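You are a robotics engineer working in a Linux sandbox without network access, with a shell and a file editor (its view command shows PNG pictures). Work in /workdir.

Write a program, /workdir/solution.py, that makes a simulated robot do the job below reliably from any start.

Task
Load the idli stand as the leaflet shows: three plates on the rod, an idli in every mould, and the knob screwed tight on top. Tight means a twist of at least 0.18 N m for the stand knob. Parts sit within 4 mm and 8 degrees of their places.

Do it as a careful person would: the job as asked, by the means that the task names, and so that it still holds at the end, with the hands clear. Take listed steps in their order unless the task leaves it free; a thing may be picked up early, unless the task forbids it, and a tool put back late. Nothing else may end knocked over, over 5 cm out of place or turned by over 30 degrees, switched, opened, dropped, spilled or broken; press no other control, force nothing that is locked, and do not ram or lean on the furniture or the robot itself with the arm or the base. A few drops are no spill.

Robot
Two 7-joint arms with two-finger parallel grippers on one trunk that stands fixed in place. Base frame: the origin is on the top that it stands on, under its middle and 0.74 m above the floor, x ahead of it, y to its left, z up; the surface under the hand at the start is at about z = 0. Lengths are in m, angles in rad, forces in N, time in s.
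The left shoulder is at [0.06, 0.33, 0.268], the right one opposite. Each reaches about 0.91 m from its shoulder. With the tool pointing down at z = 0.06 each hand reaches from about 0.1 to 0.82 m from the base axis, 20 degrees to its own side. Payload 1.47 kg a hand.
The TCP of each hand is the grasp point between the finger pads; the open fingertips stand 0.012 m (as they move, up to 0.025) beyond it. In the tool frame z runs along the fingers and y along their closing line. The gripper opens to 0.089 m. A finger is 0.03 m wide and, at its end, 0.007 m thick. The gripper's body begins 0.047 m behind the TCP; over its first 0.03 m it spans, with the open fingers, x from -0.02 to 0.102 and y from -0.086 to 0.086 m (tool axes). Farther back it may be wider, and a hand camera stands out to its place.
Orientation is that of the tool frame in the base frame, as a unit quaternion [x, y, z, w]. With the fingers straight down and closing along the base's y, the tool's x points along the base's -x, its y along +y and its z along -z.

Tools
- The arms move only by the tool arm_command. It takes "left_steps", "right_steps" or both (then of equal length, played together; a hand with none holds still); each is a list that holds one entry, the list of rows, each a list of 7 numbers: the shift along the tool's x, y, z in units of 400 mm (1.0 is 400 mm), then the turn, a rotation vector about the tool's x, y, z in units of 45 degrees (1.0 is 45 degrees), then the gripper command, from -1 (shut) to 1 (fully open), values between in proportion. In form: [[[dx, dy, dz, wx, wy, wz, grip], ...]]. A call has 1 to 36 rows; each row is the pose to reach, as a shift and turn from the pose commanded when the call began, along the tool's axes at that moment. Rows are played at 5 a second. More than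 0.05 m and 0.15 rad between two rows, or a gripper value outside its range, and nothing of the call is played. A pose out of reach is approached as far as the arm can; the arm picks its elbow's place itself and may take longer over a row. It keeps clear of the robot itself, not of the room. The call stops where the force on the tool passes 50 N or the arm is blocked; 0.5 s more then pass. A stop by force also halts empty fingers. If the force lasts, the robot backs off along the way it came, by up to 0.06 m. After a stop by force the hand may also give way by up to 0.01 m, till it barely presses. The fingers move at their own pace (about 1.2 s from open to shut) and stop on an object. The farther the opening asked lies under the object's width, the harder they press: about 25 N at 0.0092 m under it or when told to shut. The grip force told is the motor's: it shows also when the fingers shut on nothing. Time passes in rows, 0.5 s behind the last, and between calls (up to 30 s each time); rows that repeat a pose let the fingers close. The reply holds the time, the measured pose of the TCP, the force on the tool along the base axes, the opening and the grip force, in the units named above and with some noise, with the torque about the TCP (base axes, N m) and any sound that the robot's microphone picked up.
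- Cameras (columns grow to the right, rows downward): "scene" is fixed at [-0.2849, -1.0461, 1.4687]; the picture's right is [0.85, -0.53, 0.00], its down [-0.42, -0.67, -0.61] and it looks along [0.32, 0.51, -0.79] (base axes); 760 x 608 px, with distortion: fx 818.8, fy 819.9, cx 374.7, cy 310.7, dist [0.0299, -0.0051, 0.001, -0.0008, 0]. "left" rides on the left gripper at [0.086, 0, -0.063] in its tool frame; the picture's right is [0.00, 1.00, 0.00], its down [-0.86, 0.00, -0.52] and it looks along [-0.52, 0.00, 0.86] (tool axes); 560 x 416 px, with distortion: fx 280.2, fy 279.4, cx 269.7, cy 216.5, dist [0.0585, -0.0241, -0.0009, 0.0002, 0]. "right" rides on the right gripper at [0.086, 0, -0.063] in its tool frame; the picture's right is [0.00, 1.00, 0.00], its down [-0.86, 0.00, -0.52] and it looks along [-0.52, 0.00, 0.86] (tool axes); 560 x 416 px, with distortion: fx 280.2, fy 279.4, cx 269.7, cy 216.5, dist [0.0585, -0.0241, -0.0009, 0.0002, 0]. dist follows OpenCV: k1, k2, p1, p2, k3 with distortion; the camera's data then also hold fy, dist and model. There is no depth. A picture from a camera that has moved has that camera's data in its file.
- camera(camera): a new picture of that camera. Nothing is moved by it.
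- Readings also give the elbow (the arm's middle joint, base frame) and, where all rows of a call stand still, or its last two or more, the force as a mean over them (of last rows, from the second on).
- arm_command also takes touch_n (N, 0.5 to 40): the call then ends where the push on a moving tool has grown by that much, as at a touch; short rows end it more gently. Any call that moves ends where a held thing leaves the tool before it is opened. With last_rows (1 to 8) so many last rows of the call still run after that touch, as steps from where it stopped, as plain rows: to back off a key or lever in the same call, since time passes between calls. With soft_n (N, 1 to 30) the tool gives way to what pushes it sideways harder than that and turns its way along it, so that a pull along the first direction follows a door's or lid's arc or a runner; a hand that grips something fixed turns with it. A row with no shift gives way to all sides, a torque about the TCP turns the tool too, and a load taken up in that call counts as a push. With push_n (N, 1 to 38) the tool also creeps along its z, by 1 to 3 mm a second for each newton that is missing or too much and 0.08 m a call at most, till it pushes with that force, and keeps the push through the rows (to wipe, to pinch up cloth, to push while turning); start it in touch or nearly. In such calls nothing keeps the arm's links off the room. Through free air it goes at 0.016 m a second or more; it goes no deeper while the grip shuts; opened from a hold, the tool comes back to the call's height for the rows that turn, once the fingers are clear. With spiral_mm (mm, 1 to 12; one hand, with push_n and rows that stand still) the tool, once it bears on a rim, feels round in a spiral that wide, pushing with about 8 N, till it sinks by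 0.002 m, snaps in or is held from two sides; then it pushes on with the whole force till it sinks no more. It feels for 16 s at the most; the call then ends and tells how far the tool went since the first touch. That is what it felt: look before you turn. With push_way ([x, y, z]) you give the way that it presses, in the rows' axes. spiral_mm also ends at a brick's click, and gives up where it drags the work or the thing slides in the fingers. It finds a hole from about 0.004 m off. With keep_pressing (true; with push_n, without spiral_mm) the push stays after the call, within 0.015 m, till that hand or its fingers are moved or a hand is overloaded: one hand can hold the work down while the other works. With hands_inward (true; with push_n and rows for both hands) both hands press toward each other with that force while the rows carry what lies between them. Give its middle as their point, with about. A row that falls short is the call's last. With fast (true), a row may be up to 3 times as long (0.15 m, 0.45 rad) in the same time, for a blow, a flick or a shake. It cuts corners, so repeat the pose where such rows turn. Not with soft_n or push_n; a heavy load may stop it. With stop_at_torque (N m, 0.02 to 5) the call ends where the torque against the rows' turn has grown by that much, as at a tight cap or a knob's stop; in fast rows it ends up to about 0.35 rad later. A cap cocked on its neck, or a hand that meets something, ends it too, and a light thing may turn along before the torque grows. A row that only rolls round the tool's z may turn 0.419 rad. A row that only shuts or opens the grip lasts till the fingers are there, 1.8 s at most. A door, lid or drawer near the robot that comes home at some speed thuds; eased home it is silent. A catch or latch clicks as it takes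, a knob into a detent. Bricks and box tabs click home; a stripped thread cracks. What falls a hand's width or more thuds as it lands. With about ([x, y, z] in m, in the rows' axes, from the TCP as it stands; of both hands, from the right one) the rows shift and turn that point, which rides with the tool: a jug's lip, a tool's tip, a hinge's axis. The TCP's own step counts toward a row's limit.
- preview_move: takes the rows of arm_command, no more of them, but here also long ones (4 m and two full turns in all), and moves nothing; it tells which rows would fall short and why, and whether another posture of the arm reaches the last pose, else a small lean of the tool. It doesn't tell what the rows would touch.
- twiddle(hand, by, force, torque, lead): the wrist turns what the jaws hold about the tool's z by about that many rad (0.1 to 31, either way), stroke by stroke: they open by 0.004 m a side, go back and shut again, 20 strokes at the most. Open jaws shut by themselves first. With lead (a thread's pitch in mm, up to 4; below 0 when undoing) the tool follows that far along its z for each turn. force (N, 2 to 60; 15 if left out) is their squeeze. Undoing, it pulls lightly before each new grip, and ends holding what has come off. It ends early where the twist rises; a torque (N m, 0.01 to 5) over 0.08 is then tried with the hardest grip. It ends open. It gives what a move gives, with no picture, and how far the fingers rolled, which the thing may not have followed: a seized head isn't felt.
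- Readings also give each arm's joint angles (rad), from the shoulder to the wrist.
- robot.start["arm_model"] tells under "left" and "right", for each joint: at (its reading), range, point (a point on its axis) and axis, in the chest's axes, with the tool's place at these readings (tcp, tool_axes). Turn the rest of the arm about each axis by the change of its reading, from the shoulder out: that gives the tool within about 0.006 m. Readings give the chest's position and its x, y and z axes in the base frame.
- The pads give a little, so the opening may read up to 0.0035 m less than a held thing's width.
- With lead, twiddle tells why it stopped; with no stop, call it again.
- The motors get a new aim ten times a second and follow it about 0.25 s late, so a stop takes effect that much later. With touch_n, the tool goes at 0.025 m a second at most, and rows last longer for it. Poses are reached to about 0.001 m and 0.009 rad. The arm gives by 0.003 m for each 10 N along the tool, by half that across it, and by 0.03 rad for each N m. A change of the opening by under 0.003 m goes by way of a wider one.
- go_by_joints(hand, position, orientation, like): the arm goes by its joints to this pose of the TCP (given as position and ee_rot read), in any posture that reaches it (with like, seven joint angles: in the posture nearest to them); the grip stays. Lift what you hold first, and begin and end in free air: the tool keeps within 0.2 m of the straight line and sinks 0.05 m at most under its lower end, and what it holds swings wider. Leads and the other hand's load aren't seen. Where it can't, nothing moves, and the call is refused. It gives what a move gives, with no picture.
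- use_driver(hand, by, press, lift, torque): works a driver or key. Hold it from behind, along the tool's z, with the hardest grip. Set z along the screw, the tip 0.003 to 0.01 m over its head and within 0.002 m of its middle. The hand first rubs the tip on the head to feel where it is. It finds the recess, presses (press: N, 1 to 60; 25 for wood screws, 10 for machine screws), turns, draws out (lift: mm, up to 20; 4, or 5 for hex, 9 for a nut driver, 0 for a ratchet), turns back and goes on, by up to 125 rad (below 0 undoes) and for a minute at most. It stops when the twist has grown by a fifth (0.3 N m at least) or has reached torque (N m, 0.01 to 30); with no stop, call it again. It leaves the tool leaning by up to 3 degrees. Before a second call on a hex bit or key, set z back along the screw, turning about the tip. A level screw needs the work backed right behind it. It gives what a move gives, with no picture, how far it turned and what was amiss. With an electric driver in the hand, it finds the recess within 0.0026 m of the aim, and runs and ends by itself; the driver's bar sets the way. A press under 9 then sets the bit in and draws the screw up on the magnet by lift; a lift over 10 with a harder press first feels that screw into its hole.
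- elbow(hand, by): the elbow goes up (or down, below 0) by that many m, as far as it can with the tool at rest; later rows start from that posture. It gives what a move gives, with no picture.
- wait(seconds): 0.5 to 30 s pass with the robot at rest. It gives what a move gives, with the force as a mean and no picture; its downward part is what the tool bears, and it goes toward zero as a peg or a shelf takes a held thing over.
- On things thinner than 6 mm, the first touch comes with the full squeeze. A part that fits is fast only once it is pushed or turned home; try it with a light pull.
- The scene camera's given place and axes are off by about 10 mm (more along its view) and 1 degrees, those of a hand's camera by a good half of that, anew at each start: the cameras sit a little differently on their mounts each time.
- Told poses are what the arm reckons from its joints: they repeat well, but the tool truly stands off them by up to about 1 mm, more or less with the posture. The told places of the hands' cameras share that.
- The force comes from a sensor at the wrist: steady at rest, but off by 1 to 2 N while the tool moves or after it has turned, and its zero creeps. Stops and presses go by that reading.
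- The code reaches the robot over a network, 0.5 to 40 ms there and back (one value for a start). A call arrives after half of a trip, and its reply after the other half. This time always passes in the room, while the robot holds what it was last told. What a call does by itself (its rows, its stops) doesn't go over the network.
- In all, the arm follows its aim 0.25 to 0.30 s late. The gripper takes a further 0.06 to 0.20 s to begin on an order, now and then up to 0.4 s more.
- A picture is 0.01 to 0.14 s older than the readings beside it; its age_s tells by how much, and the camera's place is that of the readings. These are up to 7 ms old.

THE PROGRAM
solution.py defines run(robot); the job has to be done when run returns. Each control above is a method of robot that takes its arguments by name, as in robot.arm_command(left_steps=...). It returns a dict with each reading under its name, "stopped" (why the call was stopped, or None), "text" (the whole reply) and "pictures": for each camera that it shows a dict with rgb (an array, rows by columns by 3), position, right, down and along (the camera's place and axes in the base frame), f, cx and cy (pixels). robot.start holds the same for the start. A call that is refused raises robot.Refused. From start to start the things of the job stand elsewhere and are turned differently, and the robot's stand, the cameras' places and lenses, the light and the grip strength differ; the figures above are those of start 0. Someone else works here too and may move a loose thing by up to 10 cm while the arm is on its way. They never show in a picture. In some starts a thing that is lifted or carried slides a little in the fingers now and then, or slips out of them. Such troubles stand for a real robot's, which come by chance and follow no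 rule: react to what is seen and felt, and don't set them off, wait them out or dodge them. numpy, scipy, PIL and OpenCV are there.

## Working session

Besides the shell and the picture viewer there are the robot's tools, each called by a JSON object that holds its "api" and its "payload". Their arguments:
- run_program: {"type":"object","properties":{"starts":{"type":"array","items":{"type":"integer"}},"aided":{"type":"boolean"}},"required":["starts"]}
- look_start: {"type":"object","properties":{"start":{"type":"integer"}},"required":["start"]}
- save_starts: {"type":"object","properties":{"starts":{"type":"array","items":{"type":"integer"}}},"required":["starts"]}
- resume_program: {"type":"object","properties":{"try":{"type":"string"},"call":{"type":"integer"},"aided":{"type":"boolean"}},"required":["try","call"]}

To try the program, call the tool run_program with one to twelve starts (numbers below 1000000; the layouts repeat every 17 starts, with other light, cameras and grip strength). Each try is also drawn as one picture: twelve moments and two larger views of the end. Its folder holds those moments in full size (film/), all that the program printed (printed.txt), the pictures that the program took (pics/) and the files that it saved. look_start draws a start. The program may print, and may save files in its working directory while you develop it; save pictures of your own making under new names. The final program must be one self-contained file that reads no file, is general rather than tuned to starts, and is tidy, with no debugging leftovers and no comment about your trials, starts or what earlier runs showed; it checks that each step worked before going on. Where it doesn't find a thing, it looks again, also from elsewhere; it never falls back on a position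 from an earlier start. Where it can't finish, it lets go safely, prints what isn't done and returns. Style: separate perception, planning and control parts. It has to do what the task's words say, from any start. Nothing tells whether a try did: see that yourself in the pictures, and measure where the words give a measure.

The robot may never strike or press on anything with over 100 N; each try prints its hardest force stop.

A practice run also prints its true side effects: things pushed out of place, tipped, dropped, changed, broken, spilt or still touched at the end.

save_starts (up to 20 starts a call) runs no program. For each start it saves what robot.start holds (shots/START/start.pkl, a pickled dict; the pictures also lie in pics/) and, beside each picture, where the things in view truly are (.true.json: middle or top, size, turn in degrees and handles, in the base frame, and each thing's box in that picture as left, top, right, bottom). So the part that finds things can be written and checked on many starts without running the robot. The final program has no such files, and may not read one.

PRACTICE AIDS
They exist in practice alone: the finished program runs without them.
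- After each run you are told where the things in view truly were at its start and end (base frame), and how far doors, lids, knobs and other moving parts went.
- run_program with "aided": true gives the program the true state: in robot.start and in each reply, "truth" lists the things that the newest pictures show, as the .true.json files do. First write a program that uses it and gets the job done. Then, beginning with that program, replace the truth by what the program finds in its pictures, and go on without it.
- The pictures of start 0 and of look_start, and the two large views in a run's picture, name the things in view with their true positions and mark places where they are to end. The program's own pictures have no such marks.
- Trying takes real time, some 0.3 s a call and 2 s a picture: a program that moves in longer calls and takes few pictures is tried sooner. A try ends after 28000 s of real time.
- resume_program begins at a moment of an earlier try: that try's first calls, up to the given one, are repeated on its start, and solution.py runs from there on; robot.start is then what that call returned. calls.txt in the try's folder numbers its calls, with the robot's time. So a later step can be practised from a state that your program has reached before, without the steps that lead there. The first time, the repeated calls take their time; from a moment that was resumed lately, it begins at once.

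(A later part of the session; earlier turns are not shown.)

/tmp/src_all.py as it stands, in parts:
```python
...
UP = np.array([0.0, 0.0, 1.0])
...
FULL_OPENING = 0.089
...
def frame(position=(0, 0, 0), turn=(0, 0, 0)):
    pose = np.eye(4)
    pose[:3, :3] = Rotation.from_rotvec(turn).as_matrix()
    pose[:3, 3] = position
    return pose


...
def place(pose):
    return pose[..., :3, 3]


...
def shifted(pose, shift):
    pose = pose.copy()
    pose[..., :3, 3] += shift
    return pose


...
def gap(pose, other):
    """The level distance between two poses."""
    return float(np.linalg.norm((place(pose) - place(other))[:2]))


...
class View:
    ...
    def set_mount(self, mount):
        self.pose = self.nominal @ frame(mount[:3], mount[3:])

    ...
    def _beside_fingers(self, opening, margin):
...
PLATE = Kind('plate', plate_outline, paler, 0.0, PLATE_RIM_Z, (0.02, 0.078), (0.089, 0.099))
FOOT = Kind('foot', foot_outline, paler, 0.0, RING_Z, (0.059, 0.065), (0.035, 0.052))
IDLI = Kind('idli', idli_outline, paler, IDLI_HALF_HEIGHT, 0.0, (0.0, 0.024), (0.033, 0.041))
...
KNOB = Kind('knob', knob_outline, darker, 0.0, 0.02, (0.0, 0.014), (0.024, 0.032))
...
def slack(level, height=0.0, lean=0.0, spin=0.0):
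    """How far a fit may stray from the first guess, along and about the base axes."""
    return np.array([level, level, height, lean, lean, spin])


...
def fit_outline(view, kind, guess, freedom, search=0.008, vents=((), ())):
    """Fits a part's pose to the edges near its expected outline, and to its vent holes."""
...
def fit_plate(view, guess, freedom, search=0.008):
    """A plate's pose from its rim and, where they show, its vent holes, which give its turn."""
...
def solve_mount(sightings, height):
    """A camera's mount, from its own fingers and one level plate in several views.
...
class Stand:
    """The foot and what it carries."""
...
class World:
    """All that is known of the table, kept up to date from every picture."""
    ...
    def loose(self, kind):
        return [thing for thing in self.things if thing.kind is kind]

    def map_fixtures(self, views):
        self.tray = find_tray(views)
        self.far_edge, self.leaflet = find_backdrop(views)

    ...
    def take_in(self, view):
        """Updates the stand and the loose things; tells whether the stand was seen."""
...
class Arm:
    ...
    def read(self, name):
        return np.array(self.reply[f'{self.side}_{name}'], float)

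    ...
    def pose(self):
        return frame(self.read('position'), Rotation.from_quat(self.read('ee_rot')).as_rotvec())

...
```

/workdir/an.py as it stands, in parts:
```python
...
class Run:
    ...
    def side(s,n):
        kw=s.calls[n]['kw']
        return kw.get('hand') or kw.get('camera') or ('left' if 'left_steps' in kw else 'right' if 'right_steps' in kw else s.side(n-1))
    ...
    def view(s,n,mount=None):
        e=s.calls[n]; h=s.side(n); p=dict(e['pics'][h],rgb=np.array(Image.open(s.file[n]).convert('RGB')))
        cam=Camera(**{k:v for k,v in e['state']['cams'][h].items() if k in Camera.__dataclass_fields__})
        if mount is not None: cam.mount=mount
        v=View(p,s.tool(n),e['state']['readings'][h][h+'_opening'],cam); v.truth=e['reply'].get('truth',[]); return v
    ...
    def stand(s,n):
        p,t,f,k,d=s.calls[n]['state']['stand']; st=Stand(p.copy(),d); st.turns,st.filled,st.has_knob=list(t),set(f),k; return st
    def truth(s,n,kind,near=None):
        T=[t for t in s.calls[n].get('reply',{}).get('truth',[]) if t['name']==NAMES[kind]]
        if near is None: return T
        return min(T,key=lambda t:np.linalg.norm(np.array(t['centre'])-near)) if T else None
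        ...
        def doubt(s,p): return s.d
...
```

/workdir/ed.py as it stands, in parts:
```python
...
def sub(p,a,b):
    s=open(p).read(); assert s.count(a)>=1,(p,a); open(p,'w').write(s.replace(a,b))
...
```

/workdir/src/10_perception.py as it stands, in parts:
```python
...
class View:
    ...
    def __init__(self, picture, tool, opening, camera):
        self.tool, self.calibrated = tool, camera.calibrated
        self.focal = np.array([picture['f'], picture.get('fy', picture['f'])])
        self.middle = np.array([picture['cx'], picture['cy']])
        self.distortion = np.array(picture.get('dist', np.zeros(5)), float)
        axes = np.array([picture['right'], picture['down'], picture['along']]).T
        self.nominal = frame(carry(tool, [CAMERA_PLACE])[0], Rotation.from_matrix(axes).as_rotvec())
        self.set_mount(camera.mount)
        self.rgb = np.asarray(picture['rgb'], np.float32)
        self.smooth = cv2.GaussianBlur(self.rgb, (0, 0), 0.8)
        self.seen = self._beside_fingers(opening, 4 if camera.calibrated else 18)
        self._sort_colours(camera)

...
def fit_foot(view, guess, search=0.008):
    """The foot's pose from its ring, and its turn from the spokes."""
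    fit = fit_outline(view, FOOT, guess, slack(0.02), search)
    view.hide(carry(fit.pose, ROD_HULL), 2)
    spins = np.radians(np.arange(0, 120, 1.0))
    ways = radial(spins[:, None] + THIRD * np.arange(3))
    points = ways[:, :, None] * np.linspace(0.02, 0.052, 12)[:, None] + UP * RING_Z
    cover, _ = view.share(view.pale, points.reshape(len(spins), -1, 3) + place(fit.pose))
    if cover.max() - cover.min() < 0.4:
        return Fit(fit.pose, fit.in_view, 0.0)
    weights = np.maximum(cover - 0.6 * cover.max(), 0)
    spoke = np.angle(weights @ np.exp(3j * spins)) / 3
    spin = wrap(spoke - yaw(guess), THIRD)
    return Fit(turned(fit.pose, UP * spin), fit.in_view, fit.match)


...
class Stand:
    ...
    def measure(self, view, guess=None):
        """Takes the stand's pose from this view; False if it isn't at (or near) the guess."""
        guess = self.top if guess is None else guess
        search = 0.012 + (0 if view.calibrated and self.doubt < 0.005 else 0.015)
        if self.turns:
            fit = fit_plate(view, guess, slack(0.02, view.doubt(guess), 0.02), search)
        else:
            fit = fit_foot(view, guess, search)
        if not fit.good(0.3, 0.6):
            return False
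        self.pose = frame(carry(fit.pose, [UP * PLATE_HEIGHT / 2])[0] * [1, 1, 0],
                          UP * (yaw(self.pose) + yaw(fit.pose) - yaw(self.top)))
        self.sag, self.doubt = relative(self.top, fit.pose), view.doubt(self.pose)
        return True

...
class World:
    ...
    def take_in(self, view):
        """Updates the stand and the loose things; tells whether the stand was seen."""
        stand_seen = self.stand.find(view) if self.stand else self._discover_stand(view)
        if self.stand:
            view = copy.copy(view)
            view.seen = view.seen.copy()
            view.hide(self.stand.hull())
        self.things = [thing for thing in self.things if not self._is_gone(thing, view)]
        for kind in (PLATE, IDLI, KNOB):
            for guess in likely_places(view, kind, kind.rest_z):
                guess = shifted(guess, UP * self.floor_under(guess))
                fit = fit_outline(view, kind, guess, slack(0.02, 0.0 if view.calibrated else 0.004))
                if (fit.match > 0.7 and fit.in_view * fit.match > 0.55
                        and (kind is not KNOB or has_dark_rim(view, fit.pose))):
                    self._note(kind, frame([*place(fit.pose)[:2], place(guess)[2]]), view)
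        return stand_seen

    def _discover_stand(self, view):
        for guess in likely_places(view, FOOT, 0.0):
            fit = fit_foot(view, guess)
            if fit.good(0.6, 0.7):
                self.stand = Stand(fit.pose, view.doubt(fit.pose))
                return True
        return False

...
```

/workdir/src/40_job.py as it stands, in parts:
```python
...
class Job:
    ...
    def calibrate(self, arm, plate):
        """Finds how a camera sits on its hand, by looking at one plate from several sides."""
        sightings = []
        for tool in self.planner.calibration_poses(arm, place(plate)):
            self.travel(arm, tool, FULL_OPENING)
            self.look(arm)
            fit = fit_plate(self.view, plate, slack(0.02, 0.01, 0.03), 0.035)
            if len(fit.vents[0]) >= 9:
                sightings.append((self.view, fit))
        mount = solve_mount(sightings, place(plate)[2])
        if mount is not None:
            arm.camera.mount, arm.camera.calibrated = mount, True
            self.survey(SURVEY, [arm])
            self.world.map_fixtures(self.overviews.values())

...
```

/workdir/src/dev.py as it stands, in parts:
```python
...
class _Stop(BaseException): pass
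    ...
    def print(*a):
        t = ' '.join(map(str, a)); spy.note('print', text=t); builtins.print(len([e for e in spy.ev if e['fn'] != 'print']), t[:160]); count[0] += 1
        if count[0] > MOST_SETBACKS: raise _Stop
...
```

```bash
cd /workdir && cat src/30_control.py; cat src/dev.py; cat an.py
```

```text
# =============================================================================================
# Control
# =============================================================================================

SHIFT_UNIT, TURN_UNIT, MOST_ROWS = 0.4, np.pi / 4, 36
ARM_GIVE = 0.00045  # along the tool, with the pads, for each newton


@dataclass
class Load:
    kind: Kind
    hold: np.ndarray  # its pose in the tool's axes
    source: np.ndarray  # where it was picked up

    def tool_for(self, pose):
        """Where the tool has to be for the load to be at this pose."""
        return pose @ np.linalg.inv(self.hold)

    def nearest(self, tool, pose):
        """Of the three turns of `pose` that look alike, the one nearest to the load's."""
        return turned(pose, UP * THIRD * np.round((yaw(tool @ self.hold) - yaw(pose)) / THIRD))


class Arm:
    """Moves one hand and keeps its newest readings."""

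    def __init__(self, robot, side):
        self.robot, self.side, self.reply = robot, side, robot.start
        self.kinematics = Kinematics(robot.start['arm_model'][side], robot.start['chest position'])
        self.camera = Camera()
        self.asked_opening = self.opening
        self.load = None
        self.parked = False

    def read(self, name):
        return np.array(self.reply[f'{self.side}_{name}'], float)

    @property
    def pose(self):
        return frame(self.read('position'), Rotation.from_quat(self.read('ee_rot')).as_rotvec())

    @property
    def opening(self):
        return float(self.read('opening'))

    @property
    def angles(self):
        return self.read('joint angles')

    @property
    def flipped(self):
        """Whether the wrist has gone over into a posture that the planning doesn't reckon with."""
        return np.abs(self.angles - self.kinematics.solve(self.pose[None])[0][0])[4:].max() > 1.8

    def picture(self):
        picture = self.robot.camera(camera=self.side)['pictures'][self.side]
        return View(picture, self.pose, self.opening, self.camera)

    @property
    def twist(self):
        """The torque on the hand about the upright."""
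        return self.read('moment')[2]

    @property
    def push(self):
        """The upward force on the hand."""
        return self.read('contact_force')[2]

    def _call(self, control, **arguments):
        """Works one of the robot's controls; gives why that was stopped, or None."""
        try:
            self.reply = control(**arguments)
        except self.robot.Refused as refusal:
            raise Setback(f'a move was refused ({refusal})') from refusal
        if self.load and self.opening < GRIPS[self.load.kind].width - 0.0055:
            name, self.load = self.load.kind.name, None
            raise Setback(f'the {name} has slipped out of the {self.side} hand')
        return self.reply['stopped']

    def _play(self, moves, **guards):
        """Plays rows of shift and turn in the tool's axes; tells whether a guard ended them."""
        grip = float(np.clip(2 * self.asked_opening / FULL_OPENING - 1, -1, 1))
        rows = [[*map(float, move / np.repeat([SHIFT_UNIT, TURN_UNIT], 3)), grip] for move in moves]
        stopped = self._call(self.robot.arm_command, **{f'{self.side}_steps': [rows]}, **guards)
        if stopped and not (guards and 'asked' in stopped):
            raise Setback(stopped)
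        return bool(stopped)

    def follow(self, poses, rest=0, **guards):
        """Goes through closely spaced poses, then rests for some rows; True if a guard ended it."""
        base, moves, previous = self.pose, [], None
        for pose in [*poses] + [poses[-1]] * rest:
            if len(moves) == MOST_ROWS or np.linalg.norm(turn_of(relative(base, pose))) > 2.8:
                if self._play(moves, **guards):
                    return True
                self._check_arrival(previous, 0.02)
                base, moves = previous, []
            change = relative(base, pose)
            moves.append(np.r_[place(change), turn_of(change)])
            previous = pose
        if self._play(moves, **guards):
            return True
        self._check_arrival(previous, 0.006)
        return False

    def _check_arrival(self, goal, tolerance):
        miss = relative(self.pose, goal)
        if np.linalg.norm(place(miss)) + 0.1 * np.linalg.norm(turn_of(miss)) > tolerance:
            raise Setback(f'the {self.side} arm fell short of its pose')

    def glide(self, *poses, step=0.04, turn=0.14, rest=0):
        self.follow(in_steps([self.pose, *poses], step, turn), rest)

    def settle(self, goal, tolerance=0.0004):
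        """Goes to a nearby pose and takes out what is left of the miss."""
        for _ in range(3):
            self.glide(goal, step=0.015, turn=0.06)
            if gap(self.pose, goal) < tolerance:
                break

    def rise_to(self, height, step=0.03):
        if height > place(self.pose)[2]:
            self.glide(shifted(self.pose, UP * (height - place(self.pose)[2])), step=step)

    def lower(self, depth, touch, gentle=0.0, creep=0.002):
        """Goes straight down, the last stretch slowly; tells whether a touch ended it."""
        start = self.pose
        middle, end = shifted(start, -UP * max(depth - gentle, 0)), shifted(start, -UP * depth)
        return self.follow(in_steps([start, middle], 0.005) + in_steps([middle, end], creep),
                           touch_n=touch)

    def nudge(self, depth):
        """Shifts the aim along the fingers; against something firm this sets the push."""
        self._play(np.outer([0.25, 0.5, 0.75, 1], [0, 0, depth, 0, 0, 0]))

    def roll(self, angle, pace, shift, **guards):
        """Turns about the fingers' axis while shifting along the tool's axes."""
        count = max(int(np.ceil(abs(angle) / pace)), 1)
        return self._play(np.outer(np.arange(1, count + 1) / count, [*shift, 0, 0, angle]), **guards)

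    def screw(self, angle, pace, **guards):
        return self.roll(angle, pace, UP * THREAD_PITCH * angle / (2 * np.pi), **guards)

    def wind_back(self, start):
        """Rolls back to where a stroke began, as much lower as it has brought the knob."""
        angle = self.kinematics.polar(self.pose)[2] - self.kinematics.polar(start)[2]
        start = shifted(start, UP * THREAD_PITCH * angle / (2 * np.pi))
        self.roll(angle, 0.4, place(relative(self.pose, start)))
        return start

    def set_fingers(self, opening):
        self.asked_opening = opening
        self._play(np.zeros((1, 6)))

    def release(self):
        opening, self.load = GRIPS[self.load.kind].release, None
        self.set_fingers(opening)

    def raise_elbow(self, tolerance):
        """Brings an elbow that has swung aside back up, with the tool at rest."""
        highest = self.kinematics.solve(self.pose[None])[1][0, 3]
        if np.linalg.norm(self.kinematics.forward(self.angles[None])[1][0, 3] - highest) > tolerance:
            self._call(self.robot.elbow, hand=self.side, by=0.3)

    def unfold(self, goal):
        """Goes to a high pose by the joints, into the posture that the planning reckons with."""
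        self.rise_to(LEAFLET_HEIGHT + 0.09)
        like = self.kinematics.solve(goal[None])[0][0]
        self._call(self.robot.go_by_joints, hand=self.side, position=place(goal).tolist(),
                   orientation=Rotation.from_matrix(goal[:3, :3]).as_quat().tolist(),
                   like=like.tolist())
        self._check_arrival(goal, 0.01)




# ---- development harness -------------------------------------------------------------------
import pickle as _pk, sys as _sys, time as _tm, traceback as _tb
class _Spy:
    def __init__(s, robot):
        s._r, s.start, s.Refused, s.ev, s.job, s.cpu = robot, robot.start, robot.Refused, [], None, _tm.process_time()
    def state(s):
        j = s.job
        if j is None: return {}
        st, w = j.stand, j.world
        return dict(stand=None if st is None else (st.pose.copy(), list(st.turns), set(st.filled), st.has_knob, st.doubt),
                    things=[(t.kind.name, t.pose.copy(), t.doubt) for t in w.things], tray=w.tray, leaflet=w.leaflet, far=w.far_edge,
                    loads={a.side: (a.load.kind.name, a.load.hold.copy()) for a in j.arms if a.load},
                    cams={a.side: copy.copy(a.camera).__dict__ for a in j.arms}, readings={a.side: {k: v for k, v in a.reply.items() if k.startswith(a.side)} for a in j.arms})
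    def note(s, fn, **kw):
        f, stack = _sys._getframe(2), []
        while f: stack.append(f.f_code.co_name); f = f.f_back
        stack = stack[:stack.index('run')][::-1] if 'run' in stack else []
        e = dict(fn=fn, stack=stack, state=s.state(), cpu=_tm.process_time() - s.cpu, **kw); s.ev.append(e); return e
    def __getattr__(s, name):
        def call(**kw):
            e = s.note(name, kw=kw)
            try: r = getattr(s._r, name)(**kw)
            except s._r.Refused as x: e['refused'] = str(x); raise
            e['reply'] = {k: v for k, v in r.items() if k != 'pictures'}
            e['pics'] = {c: {k: v for k, v in p.items() if k != 'rgb'} for c, p in (r.get('pictures') or {}).items()}
            if len(s.ev) % 100 == 0: s.save()
            s.cpu = _tm.process_time()
            return r
        return call
    def save(s): _pk.dump(s.ev, open('events.pkl', 'wb'))
class _Stop(BaseException): pass
MOST_SETBACKS = 8
def run(robot):
    global print
    import builtins
    spy = _Spy(robot); count = [0]
    def print(*a):
        t = ' '.join(map(str, a)); spy.note('print', text=t); builtins.print(len([e for e in spy.ev if e['fn'] != 'print']), t[:160]); count[0] += 1
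        if count[0] > MOST_SETBACKS: raise _Stop
    try:
        if 'RESUME' in globals():
            import base64; model, st = _pk.loads(base64.b64decode(RESUME)); spy.start = dict(robot.start, arm_model=model); spy.start['chest position'] = [0, 0, .2682]
            for h in st['readings']: spy.start.update({k: v for k, v in st['readings'][h].items() if k not in spy.start})
        spy.job = j = Job(spy)
        if 'RESUME' in globals():
            w = j.world; w.tray, w.leaflet, w.far_edge = st['tray'], st['leaflet'], st['far']
            p, t, f, k, d = st['stand']; w.stand = Stand(p, d); w.stand.turns, w.stand.filled, w.stand.has_knob = t, f, k
            class FV:
                tool = None
                def doubt(s, p): return .002
            w.things = [Thing(globals()[k.upper()], p, FV()) for k, p, d in st['things']]
            for a in j.arms:
                a.camera = Camera(**st['cams'][a.side]); a.parked = gap(a.pose, post(a, *PARKING)) < .02
                if not a.parked: j.active = a
            j.get_bearings = lambda: j.look(j.active); j.calibrate_on_table = lambda: None
        if count[0] == 0: spy.job.clear_hands = (lambda f: lambda: None if count[0] > MOST_SETBACKS or _sys.exc_info()[0] else f())(spy.job.clear_hands)
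        spy.job.run()
    except _Stop: pass
    except Exception: builtins.print(_tb.format_exc()[-900:])
    finally: spy.save()
"""python3 an.py RUN [first last]: list calls.  from an import *: R=Run('014_start105'); R.view(n), R.calls[n], R.truth(n,name)"""
from t_common import *
from PIL import Image
NAMES={'plate':'idli plate','idli':'frozen idli','knob':'stand knob','foot':'idli stand foot'}
class Run:
    def __init__(s,name):
        s.dir=sorted(glob.glob(f'/workdir/runs/*{name}'))[-1]; s.ev=pickle.load(open(s.dir+'/events.pkl','rb'))
        s.calls={}; s.prints={}; n=0
        for e in s.ev:
            if e['fn']=='print': s.prints.setdefault(n,[]).append(e['text'])
            else: n+=1; s.calls[n]=e; e['n']=n
        s.N=n; files=sorted((f for f in glob.glob(s.dir+'/pics/*.png') if not os.path.basename(f).startswith('000')),key=lambda f:int(os.path.basename(f).split('_')[0]))
        s.cams=[k for k,e in s.calls.items() if e['fn']=='camera']; s.file=dict(zip(s.cams,files))
    def side(s,n):
        kw=s.calls[n]['kw']
        return kw.get('hand') or kw.get('camera') or ('left' if 'left_steps' in kw else 'right' if 'right_steps' in kw else s.side(n-1))
    def tool(s,n,after=True):
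        e=s.calls[n]; h=s.side(n); r=e['reply'] if after and h+'_position' in e.get('reply',{}) else e['state']['readings'][h]
        return frame(r[h+'_position'],Rotation.from_quat(r[h+'_ee_rot']).as_rotvec())
    def view(s,n,mount=None):
        e=s.calls[n]; h=s.side(n); p=dict(e['pics'][h],rgb=np.array(Image.open(s.file[n]).convert('RGB')))
        cam=Camera(**{k:v for k,v in e['state']['cams'][h].items() if k in Camera.__dataclass_fields__})
        if mount is not None: cam.mount=mount
        v=View(p,s.tool(n),e['state']['readings'][h][h+'_opening'],cam); v.truth=e['reply'].get('truth',[]); return v
    def after(s,n): return s.ev[min([i for i,e in enumerate(s.ev) if e.get('n')==n][0]+1,len(s.ev)-1)]['state']
    def stand(s,n):
        p,t,f,k,d=s.calls[n]['state']['stand']; st=Stand(p.copy(),d); st.turns,st.filled,st.has_knob=list(t),set(f),k; return st
    def truth(s,n,kind,near=None):
        T=[t for t in s.calls[n].get('reply',{}).get('truth',[]) if t['name']==NAMES[kind]]
        if near is None: return T
        return min(T,key=lambda t:np.linalg.norm(np.array(t['centre'])-near)) if T else None
    def line(s,n,joints=False):
        e=s.calls[n]; h=s.side(n); r=e.get('reply',{}); st=[x for x in e['stack'] if x not in ('attempt','_call','_play','follow','call','picture','glide','<genexpr>','__enter__','__exit__')]
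        o=f"{n} {h[0].upper()} {'/'.join(st[-2:])}"
        if e['fn']=='camera': return o+' PIC'
        if 'refused' in e: return o+' REFUSED '+e['refused']
        T=s.tool(n); f=lambda a,k=1,d=0:','.join(f'{x*k:.{d}f}' for x in a)
        o+=f" t{r['time_s']:.0f} p{f(place(T),1e3,1)} h{np.degrees(np.arctan2(T[0,1],-T[1,1])):.0f}/{np.degrees(np.arcsin(-T[2,0])):.0f} o{r[h+'_opening']*1e3:.1f} F{f(r[h+'_contact_force'])} Mz{r[h+'_moment'][2]:.2f}"
        if joints: o+=' q'+f(r[h+'_joint angles'],1,2)
        if r.get('stopped'): o+=' STOP '+('touch' if 'force on the tool changed' in r['stopped'] else r['stopped'][-110:])
        return o
    def show(s,a,b,joints=False):
        for n in range(a,min(b,s.N)+1):
            print(s.line(n,joints))
            for t in s.prints.get(n,[]): print('   >>',t[:150])
def sheet(ims,cols=3,name='v/a.png'):
    ims=list(ims); ims+=[ims[0]*0]*(-len(ims)%cols); cv2.imwrite(name,np.vstack([np.hstack(ims[k:k+cols]) for k in range(0,len(ims),cols)])[...,::-1])
if __name__=='__main__':
    R=Run(sys.argv[1]); R.show(int(sys.argv[2]),int(sys.argv[3]),len(sys.argv)>4)
def job_at(R,n):
    """the program's state just before call n"""
    class FV:
        tool=None
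        def __init__(s,d): s.d=d
        def doubt(s,p): return s.d
    class FR: start=pickle.load(open('shots/0/start.pkl','rb'))
    j=Job(FR); st=R.calls[n]['state']; w=j.world; w.tray,w.leaflet,w.far_edge=st['tray'],st['leaflet'],st['far']; w.stand=R.stand(n)
    w.things=[Thing(globals()[k.upper()],p,FV(d)) for k,p,d in st['things']]
    for a in j.arms:
        a.reply=st['readings'][a.side]; a.camera=Camera(**st['cams'][a.side]); a.parked=gap(a.pose,post(a,*PARKING))<.02; a.asked_opening=a.opening
        if not a.parked: j.active=a
        if a.side in st['loads']: k,h=st['loads'][a.side]; a.load=Load(globals()[k.upper()],h,a.pose@h)
    return j
```

```bash
cd /workdir && ls runs | tail -30 | tr '\n' ' '; cat > /tmp/a.py <<'E'
from an import *
seen=set()
for d in sorted(glob.glob('runs/*'))[::-1]:
    s=d.split('start')[-1]
    if s in seen or not os.path.exists(d+'/events.pkl'): continue
    try: ev=pickle.load(open(d+'/events.pkl','rb')); c=ev[-1]['state']['cams']
    except Exception as x: continue
    seen.add(s)
    print(s,*[' '.join(f'{x:5.1f}' for x in np.r_[v['mount'][:3]*1e3,np.degrees(v['mount'][3:])])+' |' for v in c.values()])
E
python3 -c "import sys; sys.path.insert(0,'.'); exec(open('/tmp/a.py').read())"; cat t_common.py; ls shots | wc -l; df -h /workdir | tail -1
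```

```text
013_start58 013_start60 013_start62 013_start63 013_start65 013_start67 014_start105 014_start108 015_start105 016_start102 016_start103 016_start106 016_start109 017_start0 018_start104 018_start107 018_start110 018_start111 018_start112 018_start113 018_start114 018_start115 019_start116 019_start117 019_start118 019_start119 019_start122 019_start126 019_start129 019_start130 130  -0.6   3.6 -10.0  -0.2   0.0  -0.5 |  -0.2  -4.6  -0.6  -0.2   0.2  -0.2 |
129  -0.8  -3.2  -1.1  -0.1   0.6  -0.1 |   1.4   2.7   0.6  -0.2  -0.3  -0.2 |
126  -8.3   2.2   1.3   0.1   0.3  -0.4 |  -6.7   2.6  -1.6  -0.1   0.1   0.3 |
122  -4.8  -3.3  -6.5  -0.5   0.2  -0.2 |   2.1  -7.0   3.8  -0.1   0.5  -0.4 |
119   2.5  -0.2   3.9  -0.3   0.0   0.2 |  -3.7  -4.1   0.0   0.1  -0.2   0.1 |
118   3.8  -4.7   0.8   0.0   0.1  -0.1 |  -1.1   1.0  -6.3  -0.3   0.5  -0.1 |
117   3.0   0.2  -3.6   0.2  -0.3  -0.4 |   2.3   3.9   2.7   0.2   0.5  -0.5 |
116   0.0   0.0   0.0   0.0   0.0   0.0 |   0.0   0.0   0.0   0.0   0.0   0.0 |
115   1.8  -1.8   1.3   0.4  -0.2   0.5 |  -4.4  -4.0  13.4   0.0  -0.4   0.5 |
114  -4.6   3.0   4.7  -0.4   0.3  -0.2 |   0.9   6.2  -3.0  -0.5   0.0  -0.3 |
113  -1.8  -2.1  -3.5  -0.3   0.6   0.5 |   0.7   1.7  -5.8   0.1   0.2  -0.7 |
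112   5.5   3.4   9.0  -0.3   0.6  -0.5 |   4.7   1.7  -3.5  -0.3   0.1   0.3 |
111  -1.5   1.8 -13.4  -0.2   0.2   0.5 |  -3.3   4.9  -0.3  -0.4   1.1   0.0 |
110  -0.2  -1.1   4.8  -0.3  -0.2  -0.2 |   7.0   5.0   8.8   0.2   0.3   0.1 |
107   1.2   0.2  -0.1  -0.0   0.1  -0.4 |  -0.3  -1.9   2.8  -0.1   0.1  -0.6 |
104  -0.3  -1.8  -1.1  -0.9  -0.9   0.0 |  -1.8   0.8 -13.0  -0.1   0.1   0.2 |
109   4.3   1.1  -7.7  -0.4  -0.2  -0.6 |  -2.4   3.6  -0.3  -0.5   0.4  -0.4 |
106  -4.5  -4.7   1.7  -0.8   0.2   0.8 |   3.8  -2.0  -8.7  -0.1   0.4   0.2 |
103  -6.5   0.7 -10.2  -0.1  -0.3  -0.5 |  -0.5  -5.2   7.6  -0.4   0.4  -0.5 |
102   0.7   6.7  -0.3  -0.3  -0.5  -0.3 |  -1.0   2.2   7.2   0.2   0.3   0.3 |
105  -2.3  -2.6   8.4   0.1   0.3  -0.1 |  -2.3   6.8   5.8  -0.2  -0.1   0.1 |
108   2.4  -1.9  -2.8  -0.6   0.5  -0.0 |  -1.6   2.5   0.1  -0.2   0.3   0.2 |
import pickle,glob,numpy as np,cv2,time,sys,os
from vu import grid
np.set_printoptions(precision=2,suppress=True,linewidth=200)
def load_src(*names):
    return '\n'.join(open(f).read() for f in sorted(glob.glob('/workdir/src/[0-9]*.py')) if not names or os.path.basename(f)[:2] in names)
exec(compile(load_src(),'/tmp/src_all.py','exec')); open('/tmp/src_all.py','w').write(load_src())
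RC=Rotation.from_matrix(np.array([[0,1,0],[-0.856,0,-0.517],[-0.517,0,0.856]]).T).as_matrix()
def old_view(path,cam=None,opening=None):
    d=pickle.load(open(path,'rb')); h,p=list(d['pictures'].items())[0]
    if 'reading' in d:
        r=d['reading']; tool=frame(r[h+'_position'],Rotation.from_quat(r[h+'_ee_rot']).as_rotvec()); opening=r[h+'_opening']
    else:
        R=np.array([p['right'],p['down'],p['along']]).T@RC.T; tool=frame(p['position']-R@CAMERA_PLACE,Rotation.from_matrix(R).as_rotvec())
    v=View(p,tool,opening,cam or Camera()); v.truth=d.get('truth',[]); return v
def draw(v,items=(),scale=1,mask=True):
    im=v.rgb.copy()
    if mask: im[...,2]+=50*(1-v.seen)
    im=cv2.resize(np.clip(im,0,255).astype(np.uint8),None,fx=scale,fy=scale,interpolation=cv2.INTER_CUBIC)
    for kind,f,*txt in items:
        pose=f.pose if isinstance(f,Fit) else f
        pts,_=kind.outline(place(relative(pose,v.pose))); uv=(v.project(carry(pose,pts))+.5)*scale-.5
        for u in uv: cv2.circle(im,tuple(int(round(x)) for x in u),0 if scale==1 else 1,(255,0,0),-1)
        if isinstance(f,Fit):
            for u in f.vents[1]: cv2.circle(im,tuple(int(round((x+.5)*scale-.5)) for x in u),3*scale,(0,0,255),1)
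            cv2.putText(im,f'{kind.name[0]} {f.in_view:.2f} {f.match:.2f}'+''.join(txt),tuple(int(x) for x in uv.mean(0)-[35,0]),0,0.4,(255,0,255))
    return im
57
/dev/vda        252G  2.8G   79G   4% /
```

```bash
cd /workdir && cat ed.py && cat t6.py && cat > /tmp/e.py <<'E'
from ed import *
sub(P,"""        self.tool, self.calibrated = tool, camera.calibrated
""","""        self.tool, self.calibrated = tool, camera.calibrated
        self.height_doubt = 0.0 if camera.calibrated else 0.016
""")
sub(P,"""    fit = fit_outline(view, FOOT, guess, slack(0.02), search)
""","""    fit = fit_outline(view, FOOT, guess, slack(0.02, view.height_doubt), search)
""")
sub(P,"""slack(0.02, 0.0 if view.calibrated else 0.004))""","""slack(0.02, view.height_doubt))""")
sub(P,"""fit_plate(view, guess, slack(0.02, view.doubt(guess), 0.02), search)""","""fit_plate(view, guess, slack(0.02, view.height_doubt + 0.0012, 0.02), search)""")
sub(P,"""                self.stand = Stand(fit.pose, view.doubt(fit.pose))
""","""                self.stand = Stand(shifted(fit.pose, -UP * place(fit.pose)), view.doubt(fit.pose))
""")
sub(J,"""slack(0.02, 0.01, 0.03), 0.035)""","""slack(0.02, 0.02, 0.03), 0.035)""")
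E
PYTHONPATH=. python3 /tmp/e.py; python3 an.py 019_start130 1 40
```

```text
H,P,L,C,J,D=[f'/workdir/src/{n}.py' for n in ('00_head','10_perception','20_planning','30_control','40_job','dev')]
def sub(p,a,b):
    s=open(p).read(); assert s.count(a)>=1,(p,a); open(p,'w').write(s.replace(a,b))
def cut(p,a,b,new):
    s=open(p).read(); i=s.index(a); j=s.index(b,i); open(p,'w').write(s[:i]+new+s[j:])
from an import *
def groups(name):
  R=Run(name); gs=[]
  for n in R.cams:
    if R.calls[n]['stack'][-2] in('calibrate','sight_plate'):
        if gs and n-gs[-1][-1]<5: gs[-1].append(n)
        else: gs.append([n])
  for g in gs:
    S=[]
    for n in g:
        v=R.view(n); c=R.truth(n,'plate',place(v.pose)+v.pose[:3,2]*0.25)
        plate=frame(np.array(c['centre'])-UP*.019); f=fit_plate(v,plate,slack(.02,.01,.03),.035)
        if len(f.vents[0])>=9: S.append((v,f))
    if len(S)>3: yield f'{name[-3:]} {g[0]}{R.side(n)[0]}',S,plate
if __name__=='__main__':
  for name in sys.argv[1:]:
    for tag,S,plate in groups(name):
        E=FINGER_EDGES.copy(); FINGER_EDGES[:]=E+[0,1,0]; m0=solve_mount(S,plate[2,3]); FINGER_EDGES[:]=E
        def res(m):
            o=[]
            for v,_ in S:
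                v.set_mount(m); r=find_edges(v,FINGERS,v.tool,7)[1](v.tool)
                o+=[r.reshape(6,8)] if len(r)==48 else []
            return np.median(o,axis=(0,2)) if o else None
        def spread(m):
            p=[]
            for v,f in S: v.set_mount(m); p.append(place(fit_plate(v,plate,slack(.02,.01,.03),.02).pose)-place(plate))
            return np.r_[np.mean(p,0),np.std(p,0)]*1e3
        m=solve_mount(S,plate[2,3]); print(tag,m0*1e3,res(m0),spread(m0)); print('      ',*(() if m is None else (m*1e3,res(m),spread(m))))
1 L unfold/rise_to t2 p440.4,301.4,355.3 h180/0 o88.8 F0,-0,-0 Mz0.00
2 L get_bearings/unfold t5 p283.8,720.6,379.3 h60/-3 o88.8 F0,0,0 Mz0.01
3 R unfold/rise_to t6 p447.9,-114.8,355.1 h180/0 o88.8 F0,0,0 Mz0.01
4 R get_bearings/unfold t10 p283.9,-720.5,379.8 h-60/-3 o88.8 F0,-0,-0 Mz0.02
5 R survey/travel t13 p478.1,-328.7,399.6 h0/-26 o88.8 F-0,-0,-0 Mz0.05
6 R look/look_at_load PIC
7 R survey/travel t17 p323.2,-30.3,399.6 h49/-17 o88.8 F0,-0,-0 Mz0.03
8 R travel/raise_elbow t18 p323.2,-30.5,399.7 h49/-17 o88.8 F-0,0,-0 Mz0.01
9 R look/look_at_load PIC
10 R survey/travel t24 p339.6,-617.2,400.2 h-45/-17 o88.8 F0,-0,-0 Mz0.03
11 R travel/raise_elbow t25 p340.0,-617.0,400.8 h-45/-17 o88.8 F0,-0,-0 Mz0.02
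12 R look/look_at_load PIC
13 R park/travel t28 p283.8,-720.4,379.3 h-60/-3 o88.8 F0,-0,-0 Mz0.00
14 L survey/travel t31 p479.2,328.8,398.2 h-0/-26 o88.8 F0,-0,0 Mz0.02
15 L look/look_at_load PIC
16 L survey/travel t35 p322.9,29.6,400.1 h-49/-17 o88.8 F0,-0,0 Mz-0.01
17 L travel/raise_elbow t36 p323.4,29.8,399.9 h-49/-17 o88.8 F0,0,0 Mz-0.01
18 L look/look_at_load PIC
19 L survey/travel t42 p339.4,616.9,398.8 h46/-17 o88.8 F0,0,0 Mz0.02
20 L travel/raise_elbow t43 p339.8,616.5,398.3 h46/-17 o88.8 F0,-0,0 Mz0.02
21 L look/look_at_load PIC
22 L calibrate/travel t50 p548.3,450.2,106.4 h-112/-25 o88.8 F0,-0,0 Mz-0.01
23 L calibrate/travel t51 p556.6,436.7,106.0 h-120/-26 o88.8 F0,-0,0 Mz-0.01
24 L look/look_at_load PIC
25 L calibrate/travel t54 p546.0,375.7,162.8 h-45/0 o88.8 F0,-0,-0 Mz0.01
26 L look/look_at_load PIC
27 L calibrate/travel t59 p551.6,428.8,206.7 h60/0 o88.8 F0,-0,-0 Mz0.00
28 L look/look_at_load PIC
29 L calibrate/travel t62 p544.0,342.3,106.3 h105/-26 o88.8 F0,-0,-0 Mz0.03
30 L travel/raise_elbow t64 p544.4,342.8,105.6 h105/-26 o88.8 F0,0,0 Mz0.00
31 L look/look_at_load PIC
32 L calibrate/travel t67 p508.8,396.7,162.7 h165/0 o88.8 F0,-0,0 Mz0.01
33 L look/look_at_load PIC
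34 L survey/travel t73 p483.4,332.3,400.6 h8/-24 o88.8 F1,0,-0 Mz0.00
35 L survey/travel t74 p481.6,329.3,400.0 h-0/-26 o88.8 F0,-0,0 Mz0.01
36 L travel/raise_elbow t75 p481.9,329.3,399.9 h-0/-26 o88.8 F0,-0,0 Mz0.01
37 L look/look_at_load PIC
38 L survey/travel t79 p324.3,29.4,400.8 h-48/-18 o88.8 F0,-0,-0 Mz-0.01
39 L look/look_at_load PIC
40 L survey/travel t84 p340.4,616.7,401.9 h46/-17 o88.8 F1,0,0 Mz0.02
```

```bash
cd /workdir && cat > t20.py <<'E'
"""survey + calibration with worst-case camera mounts"""
from an import *
rng=np.random.default_rng(0)
for name in sys.argv[1:]:
    R=Run(name); M={h:c['mount'] for h,c in R.ev[-1]['state']['cams'].items()}
    for dz in ((-.021,.021) if M['left'].any() else (0,)):
        d={h:np.r_[rng.normal(0,.005,2),dz,rng.normal(0,.008,3)]*(dz!=0) for h in M}
        def V(n):
            v=R.view(n); h=R.side(n); v.nominal=v.nominal@frame(M[h][:3],M[h][3:])@frame(d[h][:3],d[h][3:]); v.set_mount(np.zeros(6)); v.seen=v._beside_fingers(FULL_OPENING,18); return v
        w=World(); vs=[]; ft=None
        for n in R.cams[:6]:
            v=V(n); w.take_in(v); vs.append(v); ft=ft or R.truth(n,'foot')
        w.map_fixtures(vs)
        o=f"{name[-3:]} {dz*1e3:.0f} P{len(w.loose(PLATE))} I{len(w.loose(IDLI))} K{len(w.loose(KNOB))} tray {w.tray is not None} leaf {w.leaflet is not None} stand "+(str((place(w.stand.pose)-ft[0]['centre'])[:2]*1e3) if w.stand else 'NONE')
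        cal=[n for n in R.cams if 'calibrate' in R.calls[n]['stack'] and 'survey' not in R.calls[n]['stack']]
        for h in M:
            g=[n for n in cal if R.side(n)==h][-5:]
            if not g: continue
            S=[]; v=V(g[0]); c=np.array(R.truth(g[0],'plate',place(v.pose)+v.pose[:3,2]*0.25)['centre'])
            plate=frame(c-UP*.019) if c[2]>.03 else min((t.pose for t in w.loose(PLATE)),key=lambda p:gap(p,frame(c)))
            for n in g:
                v=V(n); f=fit_plate(v,plate,slack(.02,.02,.03),.035)
                if len(f.vents[0])>=9: S.append((v,f))
            m=solve_mount(S,plate[2,3]); o+=f' | {len(S)} '+('None' if m is None else str(((m+d[h])[:3]*1e3).round(1)))
        print(o)
E
python3 t20.py 019_start116 019_start117 019_start118 019_start119 019_start122 019_start126 019_start129 019_start130 018_start104 018_start107 018_start110 018_start111
```

```text
116 0 P3 I9 K1 tray True leaf True stand [4.76 1.48]
117 -21 P3 I9 K1 tray True leaf True stand [1.39 4.37] | 5 [ 0.  -0.4 -0. ] | 5 [-0.  -0.1  0. ]
117 21 P3 I9 K1 tray True leaf True stand [-8.41 10.29] | 5 [ 0.   0.1 -0. ] | 5 [-0.1  0.1  0. ]
118 -21 P3 I9 K1 tray True leaf True stand [ 5.67 -1.72] | 5 [-0.1 -0.   0. ] | 5 [-0.1 -0.   0. ]
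118 21 P3 I9 K1 tray True leaf True stand [-2.71  7.79] | 5 [ 0.1 -0.2  0.1] | 5 [ 0.2 -0.4  0.1]
119 -21 P3 I9 K1 tray True leaf True stand [  4.9 -11.9] | 5 [-0.2 -0.  -0. ] | 5 [0.2 0.1 0. ]
119 21 P3 I9 K1 tray True leaf True stand [ 7.57 -3.33] | 5 [-0.1 -0.3 -0.1] | 5 [ 0.2 -0.2  0.1]
122 -21 P3 I9 K1 tray True leaf True stand [ 3.5  -2.73] | 5 [0.1 0.2 0. ] | 5 [ 0.  0. -0.]
122 21 P3 I9 K1 tray True leaf True stand [-1.55  6.12] | 5 [-0.2  0.   0. ] | 5 [-0.1 -0.2  0.1]
126 -21 P3 I9 K1 tray True leaf True stand [-1.67  5.41] | 0 None | 5 [ 0.2 -0.2  0. ]
126 21 P3 I9 K1 tray True leaf True stand [-9.65  8.45] | 0 None | 5 [-0.4 -0.1 -0.1]
129 -21 P3 I9 K1 tray True leaf True stand [ 5.4  -1.38] | 5 [-0. -0.  0.] | 5 [-0.2  0.1  0.1]
129 21 P3 I9 K1 tray True leaf True stand [-3.32  8.19] | 5 [-0.2 -0.   0. ] | 5 [-0.1  0.  -0. ]
130 -21 P3 I9 K1 tray True leaf True stand [ 2.38 -1.1 ] | 5 [-0.2  0.1  0.1] | 5 [0.4 0.2 0.1]
130 21 P3 I9 K1 tray True leaf True stand [-2.4  -5.92] | 5 [ 0.  -0.1  0. ] | 5 [-0.  0. -0.]
104 -21 P3 I9 K1 tray True leaf True stand [4.37 1.64] | 5 [ 0.1 -0.1 -0. ] | 5 [ 0.2  0.1 -0.1]
104 21 P3 I9 K1 tray True leaf True stand [-4.16  5.68] | 5 [-0.   0.1  0. ] | 5 [ 0.3  0.2 -0. ]
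107 -21 P3 I9 K1 tray True leaf True stand [-1.25 -9.92] | 5 [-0.   0.2 -0. ] | 5 [ 0.3  0.2 -0.1]
107 21 P3 I9 K1 tray True leaf True stand [1.82 0.67] | 5 [-0.  -0.1 -0. ] | 5 [ 0.  -0.3 -0. ]
110 -21 P3 I9 K1 tray True leaf True stand [18.88 -5.4 ] | 4 [-0.1  0.3 -0.1] | 5 [ 0.1 -0.1  0.1]
110 21 P3 I9 K1 tray True leaf True stand [-4.97  6.22] | 5 [0.1 0.2 0.1] | 5 [-0.1  0.2 -0. ]
111 -21 P3 I9 K1 tray True leaf True stand [-8.77  5.42] | 5 [-0.1 -0.1 -0.1] | 5 [ 0.1 -0.   0. ]
111 21 P3 I9 K1 tray True leaf True stand [-0.6  -2.98] | 5 [0.1 0.1 0.1] | 5 [-0.1 -0.   0. ]
```

```bash
cd /workdir && python3 an.py 019_start117 38 75 j | cut -c1-190; python3 an.py 019_start117 160 170 j | cut -c1-190; python3 - <<'E'
import sys; sys.path.insert(0,'.')
from an import *
R=Run('019_start117'); print(R.calls[166]['reply']['text'][:600])
E
```

```text
38 L travel/raise_elbow t80 p341.1,616.9,399.2 h46/-17 o88.8 F1,2,1 Mz-0.01 q-0.26,-0.53,-0.38,2.09,-0.26,1.26,0.22
39 L look/look_at_load PIC
40 L fetch/travel t86 p340.4,568.3,118.1 h165/-31 o39.6 F1,1,0 Mz0.10 q-0.61,0.12,0.12,2.24,-0.40,1.22,2.61
41 L look/look_at_load PIC
42 L take/travel t87 p339.2,568.8,118.2 h165/-31 o39.6 F0,1,-0 Mz0.07 q-0.61,0.12,0.12,2.24,-0.40,1.22,2.62
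43 L take/lower t91 p338.7,568.8,42.4 h165/-31 o39.6 F0,-0,0 Mz0.01 q-0.60,0.29,0.09,2.27,-0.46,1.04,2.70
44 L take/set_fingers t93 p338.7,568.7,42.4 h165/-31 o17.1 F0,-0,0 Mz0.01 q-0.60,0.29,0.09,2.27,-0.46,1.03,2.70
45 L take/rise_to t94 p338.7,568.8,82.5 h165/-31 o17.1 F0,-0,-1 Mz0.00 q-0.59,0.20,0.09,2.26,-0.42,1.13,2.65
46 L thread_plate/look_at_load PIC
   >> plate 1: the left arm finds no clear way
47 L empty_hand/rise_to t98 p338.7,569.3,100.2 h165/-31 o17.1 F-0,0,-1 Mz0.00 q-0.59,0.16,0.09,2.25,-0.41,1.18,2.63
48 L put_back/travel t100 p338.2,567.7,116.6 h158/-31 o17.1 F0,0,-1 Mz0.02 q-0.58,0.09,0.10,2.29,-0.44,1.18,2.55
49 L look/look_at_load PIC
50 L put_back/lower t105 p339.0,567.4,42.1 h158/-31 o17.1 F-0,-0,0 Mz0.02 q-0.63,0.27,0.14,2.31,-0.53,1.00,2.66 STOP touch
51 L release/set_fingers t106 p339.0,567.4,42.0 h158/-31 o39.6 F-0,0,-0 Mz0.01 q-0.63,0.27,0.14,2.31,-0.53,1.00,2.66
52 L put_back/rise_to t107 p338.2,567.0,117.4 h158/-31 o39.6 F-0,-0,-0 Mz-0.02 q-0.62,0.09,0.15,2.29,-0.44,1.18,2.55
53 L survey/travel t112 p479.9,330.5,401.0 h-0/-26 o88.8 F0,0,1 Mz-0.02 q0.19,-0.55,-0.14,2.20,-0.11,1.03,0.09
54 L look/look_at_load PIC
55 L survey/travel t115 p323.8,29.7,399.4 h-49/-17 o88.8 F-0,1,1 Mz0.00 q0.60,-0.50,0.18,2.10,0.12,1.23,-0.10
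56 L look/look_at_load PIC
57 L survey/travel t120 p337.0,617.3,402.1 h46/-17 o88.8 F0,1,1 Mz-0.01 q-0.20,-0.56,-0.42,2.09,-0.29,1.27,0.24
58 L travel/raise_elbow t122 p337.0,617.2,402.0 h46/-17 o88.8 F0,1,1 Mz0.00 q-0.37,-0.52,-0.31,2.10,-0.21,1.25,0.17
59 L look/look_at_load PIC
60 L park/travel t124 p283.5,720.1,379.9 h60/-3 o88.8 F0,1,1 Mz0.02 q-0.44,-0.15,-0.55,1.76,-0.08,1.46,0.07
61 R survey/travel t127 p479.0,-328.9,399.8 h0/-26 o88.8 F-4,-0,0 Mz0.01 q-0.06,-0.54,0.05,2.21,0.04,1.02,-0.03
62 R look/look_at_load PIC
63 R survey/travel t131 p324.9,-29.0,399.6 h49/-17 o88.8 F-3,0,0 Mz-0.12 q0.37,-0.53,0.35,2.10,0.23,1.25,-0.19
64 R look/look_at_load PIC
65 R survey/travel t136 p337.4,-617.2,399.2 h-46/-17 o88.8 F-4,-0,0 Mz0.14 q-0.41,-0.52,-0.28,2.10,-0.18,1.24,0.15
66 R look/look_at_load PIC
67 R park/travel t139 p284.1,-720.1,379.1 h-60/-3 o88.8 F-3,0,-0 Mz0.01 q-0.50,-0.15,-0.50,1.76,-0.07,1.46,0.06
68 L inspect/travel t143 p375.4,209.8,136.7 h-95/-19 o88.8 F0,-0,1 Mz0.02 q0.53,-0.35,-0.34,2.69,0.31,0.77,-1.68
69 L inspect/travel t146 p214.7,88.2,136.9 h-165/-26 o88.8 F-1,-2,-0 Mz-0.08 q0.94,-0.31,-0.20,2.64,0.36,1.08,-2.34
70 L recover/inspect PIC
   >> plate 1: no arm finds a grip on the plate
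71 L empty_hand/rise_to t148 p215.7,88.1,215.4 h-165/-26 o88.8 F-1,-2,-0 Mz-0.10 q0.92,-0.44,-0.19,2.51,0.31,1.32,-2.24
72 L survey/travel t153 p474.4,308.9,398.9 h-8/-25 o88.8 F0,1,1 Mz-0.03 q-0.06,-0.55,0.07,2.21,0.12,1.04,-0.18
73 L survey/travel t154 p481.2,328.3,398.6 h-0/-25 o88.8 F0,1,1 Mz-0.04 q-0.12,-0.53,0.09,2.20,0.07,1.03,-0.06
74 L look/look_at_load PIC
75 L survey/travel t157 p324.6,28.8,398.5 h-49/-17 o88.8 F0,0,1 Mz0.00 q0.31,-0.54,0.39,2.10,0.25,1.25,-0.21
160 R seat_idli/lower t329 p121.9,63.7,53.7 h0/0 o55.5 F-0,0,0 Mz0.01 q1.10,0.10,0.30,2.51,-0.05,0.53,1.44 STOP touch
161 R release/set_fingers t330 p121.9,63.7,53.7 h0/0 o66.3 F-0,0,0 Mz0.01 q1.10,0.10,0.30,2.51,-0.05,0.53,1.44
162 R seat_idli/rise_to t332 p122.1,63.0,195.0 h0/0 o66.3 F-0,0,-0 Mz-0.01 q1.09,-0.22,0.31,2.36,0.08,0.98,1.34
163 R inspect/travel t335 p153.7,18.5,206.0 h75/-26 o88.8 F1,0,0 Mz0.04 q1.37,-0.66,-0.07,2.85,-0.07,0.50,0.04
164 R seat_idli/inspect PIC
165 R park/travel t342 p282.0,-720.3,381.1 h-60/-3 o88.8 F0,-0,0 Mz0.00 q0.12,-0.28,-1.00,1.75,-0.25,1.49,0.20
166 L fetch/travel t347 p343.3,170.5,100.4 h-29/-0 o69.9 F1,3,2 Mz0.01 q0.32,-0.27,0.21,2.73,0.09,0.68,-0.07
   >> idli 3 of plate 1: the left arm fell short of its pose
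167 L survey/travel t350 p480.7,330.2,400.2 h-0/-26 o88.8 F2,3,1 Mz-0.17 q0.04,-0.53,-0.04,2.20,-0.02,1.02,0.01
168 L look/look_at_load PIC
169 L survey/travel t354 p324.1,28.2,400.1 h-48/-17 o88.8 F1,3,1 Mz-0.12 q0.46,-0.51,0.29,2.10,0.18,1.24,-0.15
170 L look/look_at_load PIC
time_s: 346.7
left_position: [0.3433, 0.1705, 0.1004]
left_ee_rot: [0.967, -0.254, 0.001, -0.001]
left_contact_force: [1.3, 3.1, 1.8]
left_moment: [-0.46, 0.22, 0.01]
left_opening: 0.0699
left_gripper_force: 0.0
left_joint angles: [0.318, -0.274, 0.206, 2.728, 0.086, 0.681, -0.065]
left_elbow: [0.0291, 0.3288, 0.564]
right_position: [0.2825, -0.7201, 0.381]
right_ee_rot: [0.864, -0.502, 0.024, 0.014]
right_contact_force: [0.4, -0.5, 0.2]
right_moment: [0.08, 0.06, 0.0]
right_opening: 0.0888
right_gripper_force: 0.1
right_joint angles: [0.124, -0.279, -1.0, 1.754, -0.246, 1.489, 0.201]
right_el
```

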